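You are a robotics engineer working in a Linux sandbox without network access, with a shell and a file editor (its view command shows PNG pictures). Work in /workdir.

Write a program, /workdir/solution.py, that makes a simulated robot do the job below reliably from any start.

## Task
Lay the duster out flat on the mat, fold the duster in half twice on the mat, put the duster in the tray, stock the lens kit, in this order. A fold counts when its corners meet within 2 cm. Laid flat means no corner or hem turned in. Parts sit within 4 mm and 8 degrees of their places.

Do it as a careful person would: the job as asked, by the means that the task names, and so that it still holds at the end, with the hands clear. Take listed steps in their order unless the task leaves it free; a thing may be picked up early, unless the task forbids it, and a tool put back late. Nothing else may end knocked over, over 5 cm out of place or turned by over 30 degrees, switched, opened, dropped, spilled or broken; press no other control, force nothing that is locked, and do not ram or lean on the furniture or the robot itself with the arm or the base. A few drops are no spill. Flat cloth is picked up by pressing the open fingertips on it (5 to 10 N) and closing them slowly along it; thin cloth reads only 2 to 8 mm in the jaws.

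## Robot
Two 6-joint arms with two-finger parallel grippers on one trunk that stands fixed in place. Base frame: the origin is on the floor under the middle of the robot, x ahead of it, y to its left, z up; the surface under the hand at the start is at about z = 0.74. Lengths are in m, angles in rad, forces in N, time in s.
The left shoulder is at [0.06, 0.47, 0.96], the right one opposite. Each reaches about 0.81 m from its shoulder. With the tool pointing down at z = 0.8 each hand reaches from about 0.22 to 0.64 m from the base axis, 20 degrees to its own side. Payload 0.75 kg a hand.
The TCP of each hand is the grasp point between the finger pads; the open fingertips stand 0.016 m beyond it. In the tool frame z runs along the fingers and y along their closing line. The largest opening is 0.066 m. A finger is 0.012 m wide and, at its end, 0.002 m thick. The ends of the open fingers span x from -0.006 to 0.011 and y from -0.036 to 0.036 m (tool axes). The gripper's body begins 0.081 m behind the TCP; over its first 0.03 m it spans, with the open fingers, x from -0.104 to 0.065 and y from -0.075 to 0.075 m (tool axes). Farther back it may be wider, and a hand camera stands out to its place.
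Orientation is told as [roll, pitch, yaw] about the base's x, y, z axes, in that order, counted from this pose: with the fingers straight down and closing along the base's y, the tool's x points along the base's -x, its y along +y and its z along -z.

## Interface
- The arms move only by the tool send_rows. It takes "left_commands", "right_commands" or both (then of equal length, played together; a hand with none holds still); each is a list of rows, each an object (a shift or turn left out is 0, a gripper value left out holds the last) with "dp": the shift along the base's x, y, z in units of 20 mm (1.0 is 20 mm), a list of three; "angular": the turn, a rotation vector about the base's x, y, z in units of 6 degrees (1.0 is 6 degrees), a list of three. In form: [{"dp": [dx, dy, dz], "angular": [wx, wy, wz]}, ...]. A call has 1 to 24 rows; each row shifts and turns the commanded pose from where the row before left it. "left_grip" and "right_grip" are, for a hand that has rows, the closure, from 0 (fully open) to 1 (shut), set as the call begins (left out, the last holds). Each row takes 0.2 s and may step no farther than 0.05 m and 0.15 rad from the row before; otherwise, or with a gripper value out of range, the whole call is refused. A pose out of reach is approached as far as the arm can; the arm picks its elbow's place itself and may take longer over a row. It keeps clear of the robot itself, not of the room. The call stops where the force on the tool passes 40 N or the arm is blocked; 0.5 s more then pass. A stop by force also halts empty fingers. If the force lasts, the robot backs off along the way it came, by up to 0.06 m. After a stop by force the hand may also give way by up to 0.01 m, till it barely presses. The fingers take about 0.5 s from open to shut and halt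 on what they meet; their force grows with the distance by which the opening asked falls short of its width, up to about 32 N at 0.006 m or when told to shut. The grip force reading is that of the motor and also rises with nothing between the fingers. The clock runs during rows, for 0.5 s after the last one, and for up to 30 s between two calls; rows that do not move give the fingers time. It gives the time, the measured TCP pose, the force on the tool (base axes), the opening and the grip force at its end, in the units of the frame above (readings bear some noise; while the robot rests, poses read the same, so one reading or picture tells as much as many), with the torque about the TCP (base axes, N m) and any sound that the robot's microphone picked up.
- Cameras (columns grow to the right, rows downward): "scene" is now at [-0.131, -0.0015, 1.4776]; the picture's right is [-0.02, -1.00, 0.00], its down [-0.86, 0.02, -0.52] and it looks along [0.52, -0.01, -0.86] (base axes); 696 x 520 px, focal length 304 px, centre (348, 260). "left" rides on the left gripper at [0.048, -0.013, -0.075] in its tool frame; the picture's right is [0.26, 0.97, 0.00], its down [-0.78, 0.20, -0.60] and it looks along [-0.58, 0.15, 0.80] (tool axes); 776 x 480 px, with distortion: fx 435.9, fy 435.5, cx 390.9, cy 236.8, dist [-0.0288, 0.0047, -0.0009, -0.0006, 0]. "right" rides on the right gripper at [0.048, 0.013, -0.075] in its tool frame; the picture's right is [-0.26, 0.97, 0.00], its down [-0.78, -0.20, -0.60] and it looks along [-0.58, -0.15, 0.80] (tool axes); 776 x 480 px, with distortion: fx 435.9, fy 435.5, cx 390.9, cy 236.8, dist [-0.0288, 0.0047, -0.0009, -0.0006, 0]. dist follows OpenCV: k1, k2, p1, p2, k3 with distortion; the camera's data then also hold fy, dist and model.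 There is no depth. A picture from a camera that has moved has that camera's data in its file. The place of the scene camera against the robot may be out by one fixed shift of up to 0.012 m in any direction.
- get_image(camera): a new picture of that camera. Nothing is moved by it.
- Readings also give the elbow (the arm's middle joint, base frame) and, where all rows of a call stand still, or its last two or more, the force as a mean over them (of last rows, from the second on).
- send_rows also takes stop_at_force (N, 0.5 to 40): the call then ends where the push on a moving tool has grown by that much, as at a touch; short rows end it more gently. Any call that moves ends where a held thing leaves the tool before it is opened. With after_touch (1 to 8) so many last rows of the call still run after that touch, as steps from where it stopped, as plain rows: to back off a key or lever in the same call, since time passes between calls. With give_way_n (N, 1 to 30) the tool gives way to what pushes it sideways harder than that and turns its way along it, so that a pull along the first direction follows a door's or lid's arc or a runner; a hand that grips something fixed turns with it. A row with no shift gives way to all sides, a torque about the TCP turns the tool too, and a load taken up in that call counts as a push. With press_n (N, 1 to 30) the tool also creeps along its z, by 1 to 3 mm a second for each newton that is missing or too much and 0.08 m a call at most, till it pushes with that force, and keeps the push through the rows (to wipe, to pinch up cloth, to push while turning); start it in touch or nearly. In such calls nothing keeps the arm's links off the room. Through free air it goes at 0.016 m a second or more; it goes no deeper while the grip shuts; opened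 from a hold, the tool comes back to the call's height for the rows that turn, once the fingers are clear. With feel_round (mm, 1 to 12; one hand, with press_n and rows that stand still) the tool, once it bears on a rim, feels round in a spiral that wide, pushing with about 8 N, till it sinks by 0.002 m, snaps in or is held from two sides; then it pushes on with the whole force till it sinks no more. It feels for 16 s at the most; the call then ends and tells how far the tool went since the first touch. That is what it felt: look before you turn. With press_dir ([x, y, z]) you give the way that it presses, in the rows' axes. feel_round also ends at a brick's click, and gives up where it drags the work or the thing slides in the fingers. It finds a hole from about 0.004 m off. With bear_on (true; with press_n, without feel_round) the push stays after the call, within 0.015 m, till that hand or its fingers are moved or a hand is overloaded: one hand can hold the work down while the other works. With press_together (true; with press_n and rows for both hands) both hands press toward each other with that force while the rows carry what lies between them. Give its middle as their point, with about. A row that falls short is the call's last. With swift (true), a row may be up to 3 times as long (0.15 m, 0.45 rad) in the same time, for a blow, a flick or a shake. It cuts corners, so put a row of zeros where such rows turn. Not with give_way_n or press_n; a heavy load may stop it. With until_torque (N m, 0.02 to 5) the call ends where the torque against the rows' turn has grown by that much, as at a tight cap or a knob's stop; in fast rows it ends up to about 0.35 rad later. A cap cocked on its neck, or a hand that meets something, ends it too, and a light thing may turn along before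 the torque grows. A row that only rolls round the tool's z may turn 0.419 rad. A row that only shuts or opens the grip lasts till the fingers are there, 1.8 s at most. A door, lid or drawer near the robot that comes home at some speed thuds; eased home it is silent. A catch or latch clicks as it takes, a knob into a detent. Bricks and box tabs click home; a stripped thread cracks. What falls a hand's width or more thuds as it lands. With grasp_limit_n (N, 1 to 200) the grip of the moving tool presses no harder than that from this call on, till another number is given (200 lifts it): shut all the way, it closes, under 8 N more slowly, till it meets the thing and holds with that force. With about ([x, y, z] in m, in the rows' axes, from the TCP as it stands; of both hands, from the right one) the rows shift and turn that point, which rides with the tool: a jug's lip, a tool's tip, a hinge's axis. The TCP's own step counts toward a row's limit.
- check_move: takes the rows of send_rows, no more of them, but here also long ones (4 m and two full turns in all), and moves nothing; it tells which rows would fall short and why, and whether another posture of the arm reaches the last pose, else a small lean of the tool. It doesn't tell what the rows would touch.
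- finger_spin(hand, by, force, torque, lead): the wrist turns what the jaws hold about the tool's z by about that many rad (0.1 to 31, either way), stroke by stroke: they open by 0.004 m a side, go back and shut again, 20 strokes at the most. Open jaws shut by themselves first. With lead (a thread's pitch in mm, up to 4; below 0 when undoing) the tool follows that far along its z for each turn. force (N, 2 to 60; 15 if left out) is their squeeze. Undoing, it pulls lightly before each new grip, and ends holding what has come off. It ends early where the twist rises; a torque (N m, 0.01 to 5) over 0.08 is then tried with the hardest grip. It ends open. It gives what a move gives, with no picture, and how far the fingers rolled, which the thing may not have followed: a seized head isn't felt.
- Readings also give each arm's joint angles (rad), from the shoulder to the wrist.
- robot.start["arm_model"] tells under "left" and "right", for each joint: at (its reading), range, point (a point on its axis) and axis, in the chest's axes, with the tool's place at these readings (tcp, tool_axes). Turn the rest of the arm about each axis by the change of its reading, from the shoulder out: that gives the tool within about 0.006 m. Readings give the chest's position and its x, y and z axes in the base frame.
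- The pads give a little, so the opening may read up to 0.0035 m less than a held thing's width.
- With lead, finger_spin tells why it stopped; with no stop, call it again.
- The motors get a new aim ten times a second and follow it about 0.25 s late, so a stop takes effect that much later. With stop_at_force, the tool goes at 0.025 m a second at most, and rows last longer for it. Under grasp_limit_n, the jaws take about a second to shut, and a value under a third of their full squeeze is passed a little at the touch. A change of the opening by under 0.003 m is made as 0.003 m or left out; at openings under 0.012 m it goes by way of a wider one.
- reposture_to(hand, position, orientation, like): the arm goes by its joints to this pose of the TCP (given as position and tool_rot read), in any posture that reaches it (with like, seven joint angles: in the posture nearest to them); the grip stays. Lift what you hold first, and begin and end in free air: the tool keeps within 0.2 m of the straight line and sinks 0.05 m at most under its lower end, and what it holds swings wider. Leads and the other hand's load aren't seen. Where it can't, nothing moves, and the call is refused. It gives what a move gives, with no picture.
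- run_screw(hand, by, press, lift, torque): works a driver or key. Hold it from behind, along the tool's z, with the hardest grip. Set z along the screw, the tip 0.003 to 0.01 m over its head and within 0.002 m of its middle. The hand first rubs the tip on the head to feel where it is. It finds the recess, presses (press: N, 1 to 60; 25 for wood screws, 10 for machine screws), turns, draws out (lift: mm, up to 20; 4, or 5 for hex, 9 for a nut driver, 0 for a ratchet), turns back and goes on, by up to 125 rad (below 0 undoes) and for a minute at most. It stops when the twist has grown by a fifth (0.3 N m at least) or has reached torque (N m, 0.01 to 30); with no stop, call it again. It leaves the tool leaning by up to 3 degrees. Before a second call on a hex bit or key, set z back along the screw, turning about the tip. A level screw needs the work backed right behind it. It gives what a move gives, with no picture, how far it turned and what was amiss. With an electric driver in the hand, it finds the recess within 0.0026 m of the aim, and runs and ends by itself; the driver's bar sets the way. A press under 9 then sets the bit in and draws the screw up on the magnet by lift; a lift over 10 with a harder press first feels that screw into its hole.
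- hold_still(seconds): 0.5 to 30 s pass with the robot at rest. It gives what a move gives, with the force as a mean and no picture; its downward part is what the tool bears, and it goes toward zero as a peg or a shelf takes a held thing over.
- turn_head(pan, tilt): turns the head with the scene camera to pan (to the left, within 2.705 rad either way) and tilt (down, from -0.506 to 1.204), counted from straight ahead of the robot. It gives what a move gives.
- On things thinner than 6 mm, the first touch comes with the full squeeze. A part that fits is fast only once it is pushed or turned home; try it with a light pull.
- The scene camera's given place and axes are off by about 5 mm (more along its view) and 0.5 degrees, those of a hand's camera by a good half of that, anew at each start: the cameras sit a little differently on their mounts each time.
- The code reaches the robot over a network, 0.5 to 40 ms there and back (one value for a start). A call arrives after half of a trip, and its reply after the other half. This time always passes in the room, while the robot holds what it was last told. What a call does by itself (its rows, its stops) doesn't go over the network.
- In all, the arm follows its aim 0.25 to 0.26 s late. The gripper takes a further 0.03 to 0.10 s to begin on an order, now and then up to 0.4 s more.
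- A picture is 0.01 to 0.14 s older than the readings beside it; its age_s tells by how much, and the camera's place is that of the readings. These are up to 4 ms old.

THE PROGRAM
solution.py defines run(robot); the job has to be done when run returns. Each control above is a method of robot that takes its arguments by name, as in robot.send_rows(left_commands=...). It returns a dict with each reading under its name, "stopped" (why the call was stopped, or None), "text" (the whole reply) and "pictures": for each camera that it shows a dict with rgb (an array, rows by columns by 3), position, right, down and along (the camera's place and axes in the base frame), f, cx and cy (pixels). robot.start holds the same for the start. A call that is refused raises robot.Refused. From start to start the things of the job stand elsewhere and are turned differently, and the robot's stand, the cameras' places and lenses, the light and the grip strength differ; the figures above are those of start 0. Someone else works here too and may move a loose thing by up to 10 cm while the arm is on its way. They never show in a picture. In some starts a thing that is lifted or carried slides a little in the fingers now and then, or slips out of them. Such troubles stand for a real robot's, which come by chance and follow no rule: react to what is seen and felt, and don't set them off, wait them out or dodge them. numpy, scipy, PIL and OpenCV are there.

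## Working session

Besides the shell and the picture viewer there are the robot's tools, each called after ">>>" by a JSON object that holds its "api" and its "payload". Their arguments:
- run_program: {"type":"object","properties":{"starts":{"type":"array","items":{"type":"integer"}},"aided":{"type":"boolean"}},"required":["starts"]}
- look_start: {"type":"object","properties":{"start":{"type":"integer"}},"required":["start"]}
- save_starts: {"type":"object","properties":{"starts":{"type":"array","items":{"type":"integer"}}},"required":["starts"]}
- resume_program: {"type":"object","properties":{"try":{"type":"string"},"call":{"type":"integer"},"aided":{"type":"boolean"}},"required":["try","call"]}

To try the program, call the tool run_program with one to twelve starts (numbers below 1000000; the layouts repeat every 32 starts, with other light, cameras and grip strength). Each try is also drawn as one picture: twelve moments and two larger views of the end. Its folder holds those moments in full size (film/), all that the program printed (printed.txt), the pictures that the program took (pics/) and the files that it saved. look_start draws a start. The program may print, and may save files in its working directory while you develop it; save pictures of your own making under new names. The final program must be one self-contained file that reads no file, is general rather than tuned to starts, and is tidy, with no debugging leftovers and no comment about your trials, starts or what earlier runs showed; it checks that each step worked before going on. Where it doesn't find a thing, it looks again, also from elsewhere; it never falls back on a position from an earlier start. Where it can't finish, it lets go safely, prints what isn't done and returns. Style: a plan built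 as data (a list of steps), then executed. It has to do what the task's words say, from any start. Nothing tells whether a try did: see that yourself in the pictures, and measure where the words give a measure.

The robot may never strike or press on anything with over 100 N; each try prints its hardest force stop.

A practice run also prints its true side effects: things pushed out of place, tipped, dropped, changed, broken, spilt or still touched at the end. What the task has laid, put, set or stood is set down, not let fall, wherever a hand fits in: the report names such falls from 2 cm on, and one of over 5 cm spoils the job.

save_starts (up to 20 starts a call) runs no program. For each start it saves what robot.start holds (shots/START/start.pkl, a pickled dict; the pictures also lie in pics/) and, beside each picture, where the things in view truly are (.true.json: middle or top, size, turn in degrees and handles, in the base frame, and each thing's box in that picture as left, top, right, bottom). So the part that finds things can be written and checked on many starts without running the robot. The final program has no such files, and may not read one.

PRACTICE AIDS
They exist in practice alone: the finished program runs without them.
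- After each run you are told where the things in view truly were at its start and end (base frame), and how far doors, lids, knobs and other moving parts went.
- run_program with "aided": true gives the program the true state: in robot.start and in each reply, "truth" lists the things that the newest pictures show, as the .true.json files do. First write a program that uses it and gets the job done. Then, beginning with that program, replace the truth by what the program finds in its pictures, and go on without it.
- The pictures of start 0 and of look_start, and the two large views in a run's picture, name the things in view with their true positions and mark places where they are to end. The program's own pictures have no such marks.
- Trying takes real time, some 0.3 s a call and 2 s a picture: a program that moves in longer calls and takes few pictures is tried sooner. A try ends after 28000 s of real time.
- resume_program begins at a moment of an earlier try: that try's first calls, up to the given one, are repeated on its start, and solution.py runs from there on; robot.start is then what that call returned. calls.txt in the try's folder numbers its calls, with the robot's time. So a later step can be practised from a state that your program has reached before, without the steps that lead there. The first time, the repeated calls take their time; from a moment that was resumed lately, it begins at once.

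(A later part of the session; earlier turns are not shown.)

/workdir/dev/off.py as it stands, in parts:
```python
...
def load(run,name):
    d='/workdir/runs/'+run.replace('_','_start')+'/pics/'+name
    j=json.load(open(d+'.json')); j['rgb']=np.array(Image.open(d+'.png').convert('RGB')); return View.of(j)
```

View /workdir/pics/a.png

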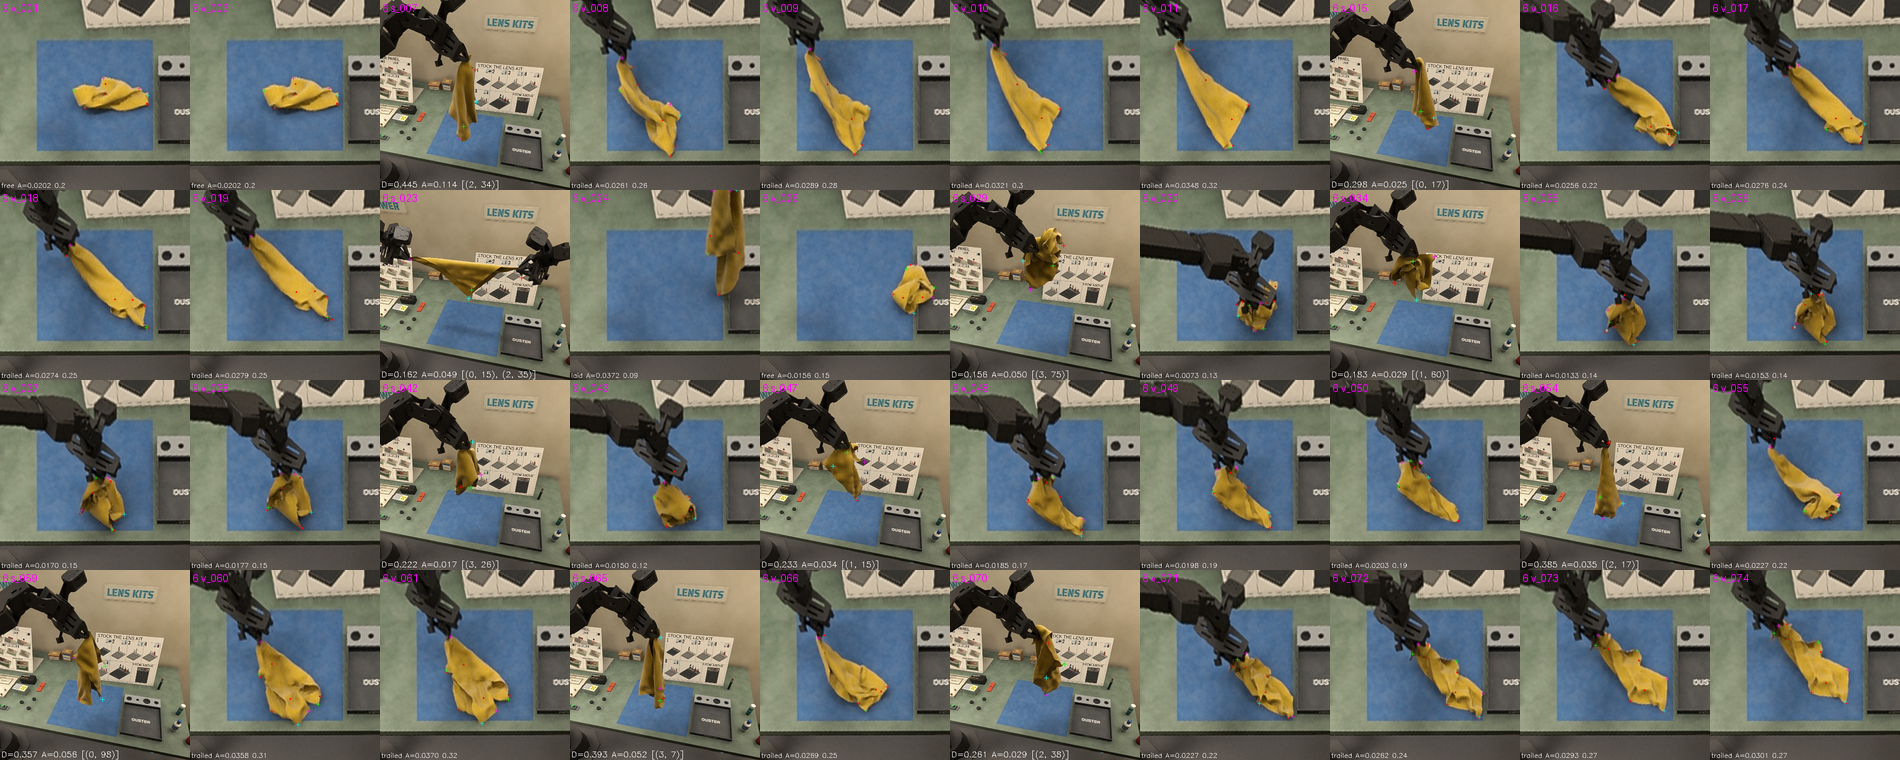

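```bash
cd /workdir && python3 - <<'EOF'
import pickle,numpy as np
s=pickle.load(open('shots/0/start.pkl','rb'))
for j in s['arm_model']['right']['joints'] if isinstance(s['arm_model']['right'],dict) and 'joints' in s['arm_model']['right'] else [s['arm_model']['right']]: print(j)
EOF
grep -hE "stretch|^ROUND|pic s_.*D=" runs/067_start12/log.txt | grep -B4 -E "A=0.0(26|56) " | cut -c1-120; grep -B12 "pic s_036" runs/067_start12/log.txt | cut -c1-260 | tail -9;  grep -B9 "pic v_024" runs/067_start6/log.txt | cut -c1-300 | grep -v TOP; grep -h "force" runs/067_start{0,2,6,12}/log.txt | cut -c1-250
```

```text
{'at': [0.40736, 0.13736, 0.0, 1.54374, 0.00227, 1.48091, 0.40387], 'range': [[-3.05433, 3.05433], [-1.81514, 1.22173], [0.0, 0.0], [0.03491, 3.10669], [-3.05433, 3.05433], [-1.8326, 2.19911], [-3.05433, 3.05433]], 'point': [[0.06, -0.47, -0.0481], [0.06, -0.47, 0.0], [0.06, -0.47, 0.0], [0.1519, -0.4304, 0.289], [0.3344, -0.3516, 0.267], [0.4257, -0.3122, 0.256], [0.4236, -0.3128, 0.1513]], 'axis': [[0.0, 0.0, 1.0], [-0.3962, 0.9182, 0.0], [0.0, 0.0, 0.0], [-0.3962, 0.9182, 0.0], [0.9126, 0.3938, -0.11], [-0.396, 0.9183, 0.0022], [-0.0195, -0.006, -0.9998]], 'slides': [False, False, False, False, False, False, False], 'tcp': [0.4218, -0.3134, 0.0563], 'tool_axes': [[-0.9998, -0.0024, 0.0187], [-0.0026, 1.0, -0.006], [-0.0187, -0.006, -0.9998]]}
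stretch 0.3764 0.3696
  pic s_031 D=0.166 A=0.045 [(2, 22), (0, 27)] rt 560
ROUND 222.8 167 ['left', 'right'] True
stretch 0.2249 0.298
  pic s_036 D=0.361 A=0.026 [(0, 322), (0, 27)] rt 678
--
  pic s_061 D=0.389 A=0.044 [(3, 32)] rt 1087
ROUND 439.5 328 ['left', 'right'] False
stretch 0.1937 0.3002
stretch 0.3002 0.3921
  pic s_069 D=0.407 A=0.056 [(2, 394), (3, 24)] rt 1204
  > 165 221.7 l [0.44, 0.222, 0.759] [5, 1, -1] F[-1.6, -0.2, 8.3] w0.0028/5.5  
  > 166 222.8 l [0.431, 0.227, 0.795] [5, -1, 0] F[-0.4, 0.6, -2.1] w0.0018/2.9  
  pic h_035 l  w1.8 (3, 19) rt 657
PINCH left 0.05 [4.9052, 0] 0.0018 [3, 19]
ROUND 222.8 167 ['left', 'right'] True
  > 168 226.9 l [0.431, 0.239, 1.163] [86, 29, -15] F[-0.9, 0.9, -2.0] w0.0018/2.6 r [0.428, 0.001, 1.15] [85, 27, 36] F[1.1, 1.0, -0.1] w0.0018/29.3  
  > 169 229.9 l [0.433, 0.275, 1.174] [86, 31, -16] F[0.0, -0.2, 1.3] w0.0008/0.1 r [0.425, -0.036, 1.15] [85, 28, 36] F[1.7, 0.4, 0.4] w0.0018/28.7 stopped in row 10 (left hand): the held thing left the tool; the commanded pose is now the measured  
stretch 0.2249 0.298
  pic s_036 D=0.361 A=0.026 [(0, 322), (0, 27)] rt 678
stretch 0.3666 0.4414
  pic s_023 D=0.162 A=0.049 [(0, 15), (2, 35)] rt 396
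LAY 0.4354 0.1615 0.0046 0.5061
  > 105 139.0 l [0.441, 0.447, 1.107] [-90, 33, -9] F[0.4, -0.3, 2.9] w0.0007/0.1 r [0.446, -0.037, 1.126] [86, 29, 41] F[0.7, 0.3, 1.7] w0.0024/13.9 stopped in row 3 (left hand): the held thing left the tool; the commanded pose is now the measured o 
  > 106 141.4 l [0.438, 0.448, 0.776] [-90, 21, -8] F[-2.5, 0.6, 0.6] w0.0007/0.1  
  > 107 142.4 l [0.438, 0.447, 0.776] [-90, 21, -9] F[-2.4, -0.7, 1.3] w0.0296/0.2  
  > 108 143.5 l [0.439, 0.449, 0.851] [-89, 20, -7] F[-1.2, 0.8, -1.7] w0.0296/0.1  
  > 109 147.2 l [0.253, 0.452, 1.057] [-11, 9, 2] F[0.9, 1.6, -0.4] w0.0296/0.0  
  pic v_024 laid A=0.0372 0.09 rt 422
  > 58 71.8 l [0.422, 0.257, 1.164] [-90, 29, -18] F[1.5, 0.7, 1.4] w0.0018/31.7 r [0.423, -0.041, 1.168] [85, 23, 31] F[-3.7, -3.1, -3.9] w0.0018/32.0 stopped in row 3 (right hand): the force on the tool changed by as much as was asked; the commande
  > 59 73.0 l [0.421, 0.258, 1.16] [-90, 28, -18] F[-1.2, 1.3, -1.5] w0.0018/31.8 r [0.423, -0.043, 1.164] [86, 22, 31] F[-2.5, -3.4, -3.4] w0.0018/32.1 stopped in row 4 (right hand): the force on the tool changed by as much as was asked; the command
  > 84 107.2 l [0.422, 0.222, 1.168] [85, 28, -19] F[-2.4, 0.9, -1.4] w0.0014/32.1 r [0.417, -0.067, 1.154] [85, 24, 29] F[-3.0, -2.2, -2.6] w0.0018/32.1 stopped in row 9 (right hand): the force on the tool changed by as much as was asked; the comman
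  > 85 108.5 l [0.422, 0.223, 1.168] [85, 28, -19] F[-1.8, 1.1, -2.2] w0.0014/32.6 r [0.415, -0.067, 1.151] [86, 24, 30] F[-4.0, -1.9, -2.9] w0.0018/32.2 stopped in row 4 (right hand): the force on the tool changed by as much as was asked; the comman
  > 130 167.0 l [0.416, 0.194, 1.168] [-91, 27, -23] F[-2.6, 0.2, -1.4] w0.0018/31.8 r [0.421, -0.071, 1.167] [86, 24, 31] F[-1.1, 0.1, -1.3] w0.0018/31.7 stopped in row 12 (left hand): the force on the tool changed by as much as was asked; the comma
  > 131 168.2 l [0.415, 0.195, 1.167] [-91, 27, -23] F[-1.6, 0.7, -2.2] w0.0018/32.1 r [0.418, -0.07, 1.163] [87, 23, 31] F[-3.4, -2.0, -2.8] w0.0018/32.3 stopped in row 4 (right hand): the force on the tool changed by as much as was asked; the comma
  > 160 210.2 l [0.421, 0.196, 1.171] [-91, 27, -23] F[-2.3, 0.4, -2.3] w0.0018/31.9 r [0.419, -0.062, 1.168] [86, 25, 30] F[-2.3, -1.7, -3.1] w0.0018/31.8 stopped in row 10 (left hand): the force on the tool changed by as much as was asked; the comm
  > 161 211.4 l [0.42, 0.196, 1.17] [-91, 27, -23] F[-2.0, 1.5, -2.1] w0.0018/32.2 r [0.418, -0.062, 1.161] [87, 24, 30] F[-2.3, -1.5, -2.9] w0.0018/31.7 stopped in row 4 (right hand): the force on the tool changed by as much as was asked; the comman
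  > 187 243.4 l [0.415, 0.187, 0.759] [-88, -2, 1] F[-1.3, 2.2, 7.4] w0.0101/31.1 r [0.42, -0.031, 0.759] [89, 0, 4] F[-0.6, -1.5, 4.1] w0.0014/30.2 stopped in row 1 (left hand): the force on the tool passed its limit at 42 N (the readings are from  
  > 194 251.6 l [0.421, 0.181, 1.169] [-91, 27, -24] F[-1.9, 1.6, -1.8] w0.0023/8.4 r [0.421, -0.063, 1.175] [86, 25, 30] F[-0.6, -1.1, -1.6] w0.0014/30.1 stopped in row 10 (left hand): the force on the tool changed by as much as was asked; the comma
  > 195 252.9 l [0.422, 0.184, 1.165] [-91, 26, -23] F[-1.0, 1.3, -1.6] w0.0023/8.2 r [0.419, -0.065, 1.169] [86, 25, 30] F[-2.3, -2.8, -3.0] w0.0014/30.1 stopped in row 4 (right hand): the force on the tool changed by as much as was asked; the comma
  > 196 254.3 l [0.42, 0.184, 1.166] [-92, 26, -24] F[-1.2, 0.4, -2.0] w0.0025/8.2 r [0.418, -0.065, 1.163] [87, 24, 30] F[-2.0, -1.2, -1.0] w0.0014/30.3 stopped in row 4 (right hand): the force on the tool changed by as much as was asked; the comman
  > 278 365.1 l [0.428, 0.2, 1.179] [-90, 29, -20] F[-1.7, 1.7, -1.0] w0.0023/3.7 r [0.426, -0.049, 1.172] [86, 25, 29] F[-3.8, -3.0, -3.3] w0.0018/32.1 stopped in row 3 (right hand): the force on the tool changed by as much as was asked; the command
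  > 279 366.4 l [0.43, 0.204, 1.175] [-90, 29, -20] F[0.6, 0.8, -1.1] w0.0023/3.0 r [0.427, -0.052, 1.168] [86, 25, 29] F[-3.4, -3.4, -3.3] w0.0018/31.9 stopped in row 4 (right hand): the force on the tool changed by as much as was asked; the command
  > 280 367.7 l [0.43, 0.207, 1.176] [-91, 29, -20] F[-1.0, 0.8, -0.9] w0.0023/3.4 r [0.427, -0.055, 1.161] [86, 24, 28] F[-3.0, -3.9, -4.3] w0.0018/32.1 stopped in row 4 (right hand): the force on the tool changed by as much as was asked; the comman
  > 281 369.1 l [0.43, 0.21, 1.173] [-91, 29, -20] F[-2.1, 1.7, -2.3] w0.0023/3.3 r [0.427, -0.059, 1.156] [86, 24, 28] F[-2.8, -2.8, -2.6] w0.0018/32.7 stopped in row 4 (right hand): the force on the tool changed by as much as was asked; the command
  > 282 370.4 l [0.431, 0.213, 1.173] [-91, 29, -20] F[-0.7, -0.1, -0.4] w0.0023/3.6 r [0.425, -0.062, 1.149] [87, 23, 28] F[-3.3, -3.2, -2.6] w0.0018/32.1 stopped in row 4 (right hand): the force on the tool changed by as much as was asked; the comm
  > 283 371.8 l [0.429, 0.215, 1.172] [-91, 28, -20] F[-2.1, 0.6, -2.6] w0.0023/3.2 r [0.424, -0.062, 1.142] [87, 22, 28] F[-3.0, -0.4, -1.7] w0.0018/32.2 stopped in row 4 (right hand): the force on the tool changed by as much as was asked; the comma
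  > 143 181.4 l [0.47, 0.206, 1.176] [84, 29, -19] F[-2.3, 0.4, -3.1] w0.0018/33.4 r [0.465, -0.082, 1.151] [86, 30, 32] F[-2.2, -1.2, -2.1] w0.002/6.0 stopped in row 12 (left hand): the force on the tool changed by as much as was asked; the commande
  > 144 182.8 l [0.469, 0.205, 1.174] [84, 29, -19] F[-3.2, 0.3, -2.7] w0.0018/32.7 r [0.463, -0.082, 1.147] [87, 29, 32] F[-3.6, -2.2, -1.7] w0.002/6.2 stopped in row 4 (right hand): the force on the tool changed by as much as was asked; the command
  > 175 229.0 l [0.474, 0.216, 1.177] [-91, 30, -20] F[-3.5, 1.1, -3.0] w0.0022/7.0 r [0.466, -0.069, 1.162] [87, 30, 34] F[-3.6, -2.3, -2.7] w0.0018/33.0 stopped in row 11 (left hand): the force on the tool changed by as much as was asked; the comma
  > 176 230.4 l [0.473, 0.216, 1.175] [-92, 29, -20] F[-1.3, -0.3, -1.0] w0.0022/7.8 r [0.464, -0.069, 1.154] [87, 29, 34] F[-1.8, -1.3, -2.0] w0.0018/32.3 stopped in row 4 (right hand): the force on the tool changed by as much as was asked; the comm
  > 207 272.4 l [0.477, 0.183, 1.168] [-90, 29, -20] F[-0.7, 0.7, -0.5] w0.0018/32.9 r [0.482, -0.052, 1.168] [84, 33, 32] F[-2.5, -3.2, -3.2] w0.0022/4.7 stopped in row 3 (right hand): the force on the tool changed by as much as was asked; the comma
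  > 208 273.8 l [0.478, 0.186, 1.161] [-90, 28, -19] F[-2.0, 0.9, -2.1] w0.0018/33.2 r [0.483, -0.056, 1.16] [85, 32, 31] F[-2.4, -4.3, -3.0] w0.0022/4.8 stopped in row 4 (right hand): the force on the tool changed by as much as was asked; the comman
  > 209 275.1 l [0.477, 0.189, 1.162] [-91, 28, -20] F[-1.6, 0.9, -1.2] w0.0018/33.9 r [0.482, -0.059, 1.153] [85, 32, 31] F[-2.8, -3.5, -2.8] w0.0022/4.7 stopped in row 4 (right hand): the force on the tool changed by as much as was asked; the comma
  > 210 276.6 l [0.476, 0.193, 1.155] [-91, 27, -19] F[-3.3, 1.8, -3.0] w0.0018/32.8 r [0.482, -0.063, 1.147] [85, 31, 31] F[-3.2, -3.5, -2.9] w0.0022/4.4 stopped in row 5 (right hand): the force on the tool changed by as much as was asked; the comma
  > 211 278.0 l [0.475, 0.197, 1.152] [-91, 27, -19] F[-2.9, 1.8, -2.3] w0.0018/32.8 r [0.481, -0.066, 1.14] [85, 30, 30] F[-2.8, -2.0, -2.6] w0.0022/4.7 stopped in row 4 (right hand): the force on the tool changed by as much as was asked; the comman
  > 212 279.4 l [0.475, 0.197, 1.148] [-91, 26, -19] F[-2.1, 0.9, -2.2] w0.0018/32.8 r [0.478, -0.066, 1.134] [86, 29, 31] F[-2.6, -2.7, -2.4] w0.0022/4.5 stopped in row 4 (right hand): the force on the tool changed by as much as was asked; the comma
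  > 229 306.4 l [0.529, 0.171, 0.762] [-27, 19, -10] F[4.9, -2.6, 0.8] w0.0/26.0 r [0.509, -0.107, 0.76] [34, 25, 16] F[2.2, 1.7, 1.7] w0.0/0.1 stopped in row 4 (right hand): the force on the tool passed its limit at 40 N (the readings are from 
  > 315 415.6 l [0.463, 0.292, 1.168] [-94, 28, -21] F[-2.9, -2.3, -2.5] w0.0018/33.3 r [0.453, -0.101, 1.17] [89, 27, 37] F[-2.8, 1.7, -1.7] w0.0025/11.4 stopped in row 9 (left hand): the force on the tool changed by as much as was asked; the comman
  > 316 416.9 l [0.462, 0.288, 1.169] [-95, 27, -23] F[0.8, -2.5, 0.2] w0.0018/33.0 r [0.448, -0.097, 1.166] [90, 26, 37] F[-0.5, 2.3, -0.5] w0.0025/10.5 stopped in row 4 (right hand): the force on the tool changed by as much as was asked; the comman
  > 344 456.2 l [0.477, 0.238, 1.182] [85, 30, -17] F[-1.3, -0.4, -2.4] w0.0013/33.4 r [0.461, -0.085, 1.148] [86, 30, 32] F[-2.9, -0.9, -1.3] w0.0025/10.7 stopped in row 14 (left hand): the force on the tool changed by as much as was asked; the comm
  > 345 457.5 l [0.476, 0.237, 1.182] [85, 30, -17] F[0.2, -0.9, 0.1] w0.0013/33.5 r [0.459, -0.086, 1.142] [87, 29, 33] F[-2.7, -1.2, -1.7] w0.0025/11.2 stopped in row 4 (right hand): the force on the tool changed by as much as was asked; the comman
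  > 422 574.6 l [0.477, 0.214, 1.173] [85, 30, -17] F[-3.7, 1.6, -3.0] w0.0018/33.4 r [0.466, -0.067, 1.149] [86, 30, 32] F[-1.9, -1.7, -3.4] w0.0015/33.1 stopped in row 8 (right hand): the force on the tool changed by as much as was asked; the comma
  > 423 576.0 l [0.477, 0.214, 1.171] [85, 29, -17] F[-2.4, -0.3, -2.6] w0.0018/33.0 r [0.462, -0.067, 1.143] [86, 29, 32] F[-2.4, -2.1, -2.2] w0.0015/33.0 stopped in row 4 (right hand): the force on the tool changed by as much as was asked; the comm
  > 487 657.8 l [0.475, 0.233, 1.166] [-90, 29, -18] F[-2.0, 0.5, -1.9] w0.0018/29.8 r [0.477, -0.046, 1.173] [86, 30, 34] F[-2.4, -2.8, -1.8] w0.0022/3.1 stopped in row 3 (right hand): the force on the tool changed by as much as was asked; the comma
  > 488 659.1 l [0.477, 0.238, 1.163] [-90, 29, -18] F[-3.4, 1.1, -3.8] w0.0018/29.4 r [0.477, -0.049, 1.167] [86, 29, 33] F[-4.2, -3.0, -3.5] w0.0022/3.8 stopped in row 4 (right hand): the force on the tool changed by as much as was asked; the comma
  > 489 660.5 l [0.476, 0.241, 1.163] [-90, 28, -18] F[-2.2, 1.9, -3.0] w0.0018/29.0 r [0.477, -0.051, 1.16] [86, 28, 33] F[-3.3, -4.4, -2.9] w0.0022/3.5 stopped in row 4 (right hand): the force on the tool changed by as much as was asked; the comman
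  > 490 661.9 l [0.477, 0.244, 1.162] [-90, 29, -18] F[-2.1, 2.0, -3.1] w0.0018/29.0 r [0.476, -0.054, 1.153] [86, 27, 32] F[-3.0, -3.7, -2.9] w0.0022/3.3 stopped in row 4 (right hand): the force on the tool changed by as much as was asked; the comma
  > 491 663.2 l [0.478, 0.247, 1.16] [-90, 28, -18] F[-0.1, 0.3, -0.8] w0.0018/29.4 r [0.476, -0.057, 1.146] [86, 27, 32] F[-2.3, -3.5, -2.4] w0.0022/3.9 stopped in row 4 (right hand): the force on the tool changed by as much as was asked; the comman
  > 492 664.6 l [0.478, 0.252, 1.159] [-90, 28, -18] F[-1.1, 0.8, -0.7] w0.0018/29.6 r [0.476, -0.061, 1.138] [86, 26, 32] F[-3.6, -3.2, -2.4] w0.0022/3.7 stopped in row 4 (right hand): the force on the tool changed by as much as was asked; the comma
  > 493 666.1 l [0.478, 0.257, 1.16] [-90, 28, -18] F[-0.9, 0.6, -1.5] w0.0018/29.3 r [0.474, -0.066, 1.13] [87, 25, 31] F[-2.4, -1.4, -2.4] w0.0022/4.0 stopped in row 5 (right hand): the force on the tool changed by as much as was asked; the command
  > 494 667.8 l [0.478, 0.262, 1.157] [-91, 28, -18] F[-1.0, -1.4, 0.7] w0.0018/29.2 r [0.472, -0.072, 1.123] [87, 24, 31] F[-1.6, -1.4, -1.6] w0.0022/3.5 stopped in row 5 (right hand): the force on the tool changed by as much as was asked; the comma
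  > 495 669.2 l [0.477, 0.265, 1.157] [-91, 28, -19] F[-2.6, 0.2, -3.0] w0.0018/28.7 r [0.47, -0.076, 1.118] [87, 24, 31] F[-2.7, -2.4, -1.6] w0.0022/3.5 stopped in row 5 (right hand): the force on the tool changed by as much as was asked; the comman
  > 496 670.7 l [0.478, 0.268, 1.157] [-91, 28, -18] F[-0.1, -0.2, -0.6] w0.0018/29.4 r [0.469, -0.078, 1.11] [88, 23, 31] F[-2.2, -1.1, -1.6] w0.0022/3.8 stopped in row 5 (right hand): the force on the tool changed by as much as was asked; the comma
  > 521 710.1 l [0.475, 0.224, 1.175] [84, 29, -18] F[-2.6, 0.9, -2.6] w0.002/6.5 r [0.463, -0.084, 1.154] [86, 30, 33] F[-2.3, -0.8, -1.8] w0.0022/4.0 stopped in row 13 (left hand): the force on the tool changed by as much as was asked; the commande
  > 522 711.5 l [0.475, 0.223, 1.172] [84, 28, -18] F[-2.2, -0.3, -1.0] w0.002/6.6 r [0.461, -0.084, 1.15] [87, 29, 33] F[-2.6, -0.5, -2.9] w0.0022/3.8 stopped in row 4 (right hand): the force on the tool changed by as much as was asked; the commande
  > 578 798.6 l [0.476, 0.171, 1.178] [85, 28, -18] F[-3.1, 2.1, -3.7] w0.002/32.7 r [0.467, -0.072, 1.148] [85, 30, 32] F[-2.7, -2.5, -2.1] w0.0022/14.4 stopped in row 8 (left hand): the force on the tool changed by as much as was asked; the command
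  > 579 800.1 l [0.475, 0.172, 1.174] [84, 27, -18] F[-3.4, 2.3, -4.1] w0.002/33.6 r [0.466, -0.073, 1.141] [86, 29, 32] F[-3.0, -2.7, -2.4] w0.0022/14.3 stopped in row 4 (left hand): the force on the tool changed by as much as was asked; the command
  > 614 852.1 l [0.469, 0.291, 1.168] [-92, 30, -18] F[-1.4, -1.0, -1.2] w0.002/32.9 r [0.463, -0.077, 1.173] [88, 27, 35] F[-2.3, -1.2, -2.0] w0.0018/33.0 stopped in row 14 (right hand): the force on the tool changed by as much as was asked; the com
  > 615 853.5 l [0.469, 0.29, 1.169] [-92, 29, -18] F[-1.2, -1.9, -0.2] w0.002/32.7 r [0.459, -0.075, 1.17] [88, 26, 36] F[-2.7, -0.8, -3.3] w0.0018/33.2 stopped in row 4 (right hand): the force on the tool changed by as much as was asked; the comman
  > 346 464.2 l [0.424, 0.303, 1.16] [-90, 30, -15] F[0.1, 0.7, 1.3] w0.0024/33.0 r [0.425, 0.057, 1.164] [86, 28, 45] F[-3.7, -5.2, -2.4] w0.0017/33.0 stopped in row 3 (right hand): the force on the tool changed by as much as was asked; the commande
  > 347 465.4 l [0.425, 0.305, 1.158] [-90, 30, -15] F[-0.7, 0.7, 0.0] w0.0024/33.1 r [0.424, 0.057, 1.152] [86, 27, 45] F[-1.5, -1.6, -1.6] w0.0017/33.1 stopped in row 4 (right hand): the force on the tool changed by as much as was asked; the comman
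  > 370 508.0 l [0.426, 0.304, 1.182] [85, 31, -14] F[0.2, -1.1, 0.9] w0.0014/33.1 r [0.41, 0.021, 1.144] [87, 30, 45] F[-1.5, -2.5, -2.2] w0.0017/33.3 stopped in row 12 (left hand): the force on the tool changed by as much as was asked; the commande
  > 371 509.3 l [0.425, 0.303, 1.182] [85, 31, -14] F[1.0, -0.2, 1.1] w0.0014/32.9 r [0.408, 0.022, 1.136] [87, 29, 45] F[-1.7, -1.0, -1.5] w0.0017/32.9 stopped in row 4 (right hand): the force on the tool changed by as much as was asked; the command
  > 402 552.8 l [0.425, 0.295, 1.165] [-90, 32, -15] F[0.1, 0.0, 0.6] w0.0017/33.1 r [0.423, 0.053, 1.163] [86, 31, 45] F[-2.9, -4.6, -1.9] w0.002/11.4 stopped in row 3 (right hand): the force on the tool changed by as much as was asked; the commande
  > 403 554.0 l [0.425, 0.296, 1.163] [-90, 31, -15] F[-0.1, 0.2, -0.8] w0.0017/33.4 r [0.423, 0.051, 1.155] [86, 31, 44] F[-2.8, -3.8, -1.1] w0.002/11.2 stopped in row 4 (right hand): the force on the tool changed by as much as was asked; the comman
  > 421 582.1 l [0.494, 0.287, 0.759] [-18, 0, -1] F[4.6, -0.9, 1.7] w0.0/25.3 r [0.499, -0.012, 0.76] [42, 25, 20] F[2.1, 1.7, -1.2] w0.0/0.1 stopped in row 4 (right hand): the force on the tool passed its limit at 55 N (the readings are from 
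  > 422 583.3 l [0.5, 0.285, 0.759] [-18, 0, 0] F[4.2, -1.8, 3.1] w0.0/25.3 r [0.499, -0.01, 0.76] [43, 23, 18] F[-2.1, -3.4, 6.6] w0.0/0.1 stopped in row 4 (right hand): the force on the tool passed its limit at 46 N (the readings are from 
  > 488 661.9 l [0.422, 0.409, 1.165] [-90, 34, -7] F[0.0, 0.7, 0.1] w0.0014/33.1 r [0.428, 0.058, 1.166] [86, 28, 46] F[-3.8, -4.2, -2.2] w0.002/32.8 stopped in row 3 (right hand): the force on the tool changed by as much as was asked; the commanded
  > 489 663.1 l [0.422, 0.413, 1.165] [-90, 34, -7] F[0.8, 0.7, 1.3] w0.0014/32.8 r [0.427, 0.056, 1.16] [86, 28, 45] F[-3.2, -5.0, -2.9] w0.002/32.7 stopped in row 3 (right hand): the force on the tool changed by as much as was asked; the commanded 
  > 490 664.4 l [0.421, 0.415, 1.164] [-91, 33, -7] F[-1.1, -0.1, 1.1] w0.0014/33.1 r [0.427, 0.056, 1.149] [86, 27, 45] F[-1.0, -2.0, -1.7] w0.002/32.1 stopped in row 3 (right hand): the force on the tool changed by as much as was asked; the command
  > 518 700.8 l [0.425, 0.287, 1.174] [85, 31, -12] F[-1.8, 0.8, -1.7] w0.0017/33.1 r [0.422, 0.054, 1.146] [86, 30, 44] F[-2.1, -4.3, -2.2] w0.002/33.6 stopped in row 2 (right hand): the force on the tool changed by as much as was asked; the command
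  > 547 742.0 l [0.424, 0.296, 1.164] [-90, 32, -15] F[-0.3, 1.3, 1.1] w0.002/33.1 r [0.426, 0.05, 1.164] [85, 32, 45] F[-1.5, -2.8, -2.7] w0.002/5.8 stopped in row 3 (right hand): the force on the tool changed by as much as was asked; the commanded 
  > 548 743.3 l [0.424, 0.301, 1.16] [-90, 31, -15] F[1.4, 0.1, -0.4] w0.002/32.8 r [0.427, 0.047, 1.154] [85, 32, 44] F[-2.5, -2.6, -1.6] w0.002/5.7 stopped in row 4 (right hand): the force on the tool changed by as much as was asked; the commanded 
  > 549 744.6 l [0.425, 0.305, 1.161] [-90, 31, -15] F[1.0, 0.0, -0.1] w0.002/32.9 r [0.426, 0.045, 1.15] [86, 31, 44] F[-2.1, -3.8, -1.8] w0.002/5.3 stopped in row 4 (right hand): the force on the tool changed by as much as was asked; the commanded 
  > 550 745.9 l [0.425, 0.308, 1.161] [-90, 31, -15] F[0.4, -0.9, 0.7] w0.002/33.5 r [0.426, 0.04, 1.142] [86, 31, 44] F[-3.1, -3.2, -3.0] w0.002/5.5 stopped in row 4 (right hand): the force on the tool changed by as much as was asked; the commanded 
  > 551 747.4 l [0.425, 0.313, 1.161] [-90, 31, -15] F[1.0, 0.2, 0.7] w0.002/33.0 r [0.425, 0.038, 1.134] [86, 30, 43] F[-3.2, -3.8, -2.6] w0.002/5.2 stopped in row 4 (right hand): the force on the tool changed by as much as was asked; the commanded 
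  > 552 748.6 l [0.423, 0.314, 1.161] [-90, 31, -15] F[0.4, -0.4, 0.9] w0.002/32.8 r [0.422, 0.036, 1.128] [87, 29, 43] F[-2.0, -2.4, -2.4] w0.002/5.4 stopped in row 4 (right hand): the force on the tool changed by as much as was asked; the commanded
  > 142 189.0 l [0.42, 0.328, 1.165] [-94, 29, -21] F[-2.0, -2.9, -2.3] w0.0018/28.4 r [0.409, -0.063, 1.177] [88, 24, 40] F[-2.7, 0.8, -1.2] w0.0018/28.6 stopped in row 10 (left hand): the force on the tool changed by as much as was asked; the comma
  > 143 190.3 l [0.418, 0.325, 1.166] [-94, 28, -22] F[0.4, -1.8, -0.2] w0.0018/28.9 r [0.405, -0.06, 1.174] [89, 23, 40] F[-1.2, 1.1, -1.7] w0.0018/29.1 stopped in row 4 (right hand): the force on the tool changed by as much as was asked; the comman
  > 198 275.7 l [0.426, 0.239, 1.193] [-94, 28, -25] F[0.5, -2.4, 0.2] w0.002/28.9 r [0.399, -0.061, 1.153] [88, 26, 39] F[-1.7, 0.0, -1.0] w0.0018/29.1 stopped in row 8 (left hand): the force on the tool changed by as much as was asked; the commande
  > 199 276.9 l [0.424, 0.236, 1.193] [-94, 27, -26] F[0.0, -1.8, -0.1] w0.002/29.8 r [0.396, -0.059, 1.148] [88, 25, 39] F[-1.0, 0.0, -1.2] w0.0018/29.1 stopped in row 3 (right hand): the force on the tool changed by as much as was asked; the comman
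  > 226 319.1 l [0.429, 0.248, 1.186] [85, 29, -17] F[-0.2, -1.1, -0.2] w0.0014/28.7 r [0.416, -0.035, 1.149] [86, 27, 37] F[-2.1, -1.3, -2.1] w0.0018/29.2 stopped in row 13 (left hand): the force on the tool changed by as much as was asked; the comm
  > 227 320.3 l [0.428, 0.247, 1.185] [84, 29, -17] F[0.1, -1.0, -0.3] w0.0014/29.5 r [0.413, -0.035, 1.143] [87, 26, 37] F[-1.3, -1.8, -2.3] w0.0018/29.1 stopped in row 4 (right hand): the force on the tool changed by as much as was asked; the comma
  > 247 348.6 l [0.433, 0.215, 0.768] [-121, -1, 1] F[2.6, -2.0, -0.2] w0.05/0.0 r [0.313, 0.022, 0.76] [57, 0, -3] F[0.6, 1.9, 4.7] w0.0496/0.1 stopped in row 3 (right hand): the force on the tool passed its limit at 42 N (the readings are from 
  > 358 489.3 l [0.425, 0.314, 1.197] [-94, 27, -24] F[-1.0, -2.1, -1.2] w0.0018/28.7 r [0.4, -0.082, 1.157] [87, 26, 40] F[-1.8, 1.2, -1.7] w0.0024/4.6 stopped in row 13 (left hand): the force on the tool changed by as much as was asked; the command
  > 359 490.6 l [0.422, 0.311, 1.197] [-95, 27, -24] F[-0.4, -2.3, -0.5] w0.0018/29.6 r [0.395, -0.08, 1.154] [88, 26, 40] F[-1.7, -0.3, -1.8] w0.0024/4.5 stopped in row 4 (right hand): the force on the tool changed by as much as was asked; the comma
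  > 386 526.5 l [0.425, 0.243, 1.172] [84, 29, -18] F[-2.3, 0.6, -1.8] w0.0018/28.8 r [0.416, -0.021, 1.152] [86, 27, 37] F[-1.9, -2.1, -1.8] w0.0024/4.5 stopped in row 10 (left hand): the force on the tool changed by as much as was asked; the comman
  > 387 527.8 l [0.425, 0.241, 1.172] [84, 29, -18] F[0.2, -0.8, 0.1] w0.0018/28.7 r [0.413, -0.021, 1.147] [86, 27, 37] F[-2.0, -1.3, -1.9] w0.0024/4.4 stopped in row 4 (right hand): the force on the tool changed by as much as was asked; the command
  > 420 572.0 l [0.424, 0.33, 1.167] [-91, 31, -16] F[-1.0, -1.0, -0.6] w0.0016/28.8 r [0.412, -0.022, 1.17] [86, 29, 38] F[-2.6, -0.6, -2.1] w0.0016/28.5 stopped in row 12 (left hand): the force on the tool changed by as much as was asked; the comma
  > 421 573.2 l [0.424, 0.328, 1.167] [-91, 31, -16] F[-0.5, -1.5, -1.8] w0.0016/29.2 r [0.409, -0.02, 1.164] [87, 28, 38] F[-1.5, -0.1, -1.8] w0.0016/29.0 stopped in row 3 (right hand): the force on the tool changed by as much as was asked; the comm
  > 446 613.0 l [0.426, 0.274, 1.174] [85, 30, -16] F[-1.7, -0.7, -0.3] w0.0018/28.9 r [0.413, -0.031, 1.153] [87, 27, 38] F[-2.7, -0.9, -2.0] w0.0016/28.9 stopped in row 13 (left hand): the force on the tool changed by as much as was asked; the comm
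  > 447 614.2 l [0.426, 0.272, 1.174] [84, 30, -17] F[0.8, -2.0, 0.4] w0.0018/29.2 r [0.408, -0.031, 1.151] [87, 26, 38] F[-1.8, -1.7, -1.6] w0.0016/28.7 stopped in row 4 (right hand): the force on the tool changed by as much as was asked; the comman
  > 502 693.3 l [0.424, 0.338, 1.165] [-91, 31, -16] F[-1.2, -2.0, 0.1] w0.0018/29.1 r [0.412, -0.017, 1.175] [88, 25, 40] F[-2.9, -0.3, -3.1] w0.004/8.5 stopped in row 12 (right hand): the force on the tool changed by as much as was asked; the comma
  > 503 694.5 l [0.423, 0.337, 1.165] [-91, 31, -15] F[-1.3, -1.7, -1.2] w0.0018/29.1 r [0.408, -0.015, 1.17] [88, 24, 40] F[-1.7, -0.7, -3.0] w0.004/8.2 stopped in row 3 (right hand): the force on the tool changed by as much as was asked; the comman
  > 529 734.6 l [0.428, 0.238, 1.175] [85, 29, -18] F[-2.1, -0.1, -2.7] w0.0016/29.0 r [0.415, -0.027, 1.15] [86, 27, 37] F[-3.0, -2.0, -2.6] w0.004/8.0 stopped in row 11 (left hand): the force on the tool changed by as much as was asked; the command
  > 530 735.8 l [0.426, 0.236, 1.174] [85, 29, -18] F[-0.1, -1.0, 0.5] w0.0016/29.3 r [0.412, -0.027, 1.143] [86, 26, 37] F[-1.3, -0.8, -1.7] w0.004/7.7 stopped in row 4 (right hand): the force on the tool changed by as much as was asked; the command
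  > 563 783.8 l [0.426, 0.298, 1.167] [-91, 31, -15] F[0.2, 0.9, -0.7] w0.0016/29.7 r [0.426, 0.006, 1.168] [86, 26, 38] F[-2.6, -4.5, -3.4] w0.0018/29.0 stopped in row 3 (right hand): the force on the tool changed by as much as was asked; the comman
  > 589 822.9 l [0.427, 0.248, 1.175] [84, 29, -17] F[-1.0, -0.3, -0.9] w0.0022/6.1 r [0.417, -0.016, 1.153] [86, 27, 37] F[-2.4, -1.6, -2.1] w0.0018/29.0 stopped in row 9 (left hand): the force on the tool changed by as much as was asked; the comman
  > 590 824.2 l [0.426, 0.247, 1.173] [84, 29, -18] F[-2.2, -0.6, -2.6] w0.0022/6.2 r [0.414, -0.016, 1.147] [87, 26, 37] F[-2.4, -2.2, -2.4] w0.0018/28.8 stopped in row 4 (right hand): the force on the tool changed by as much as was asked; the comma
```

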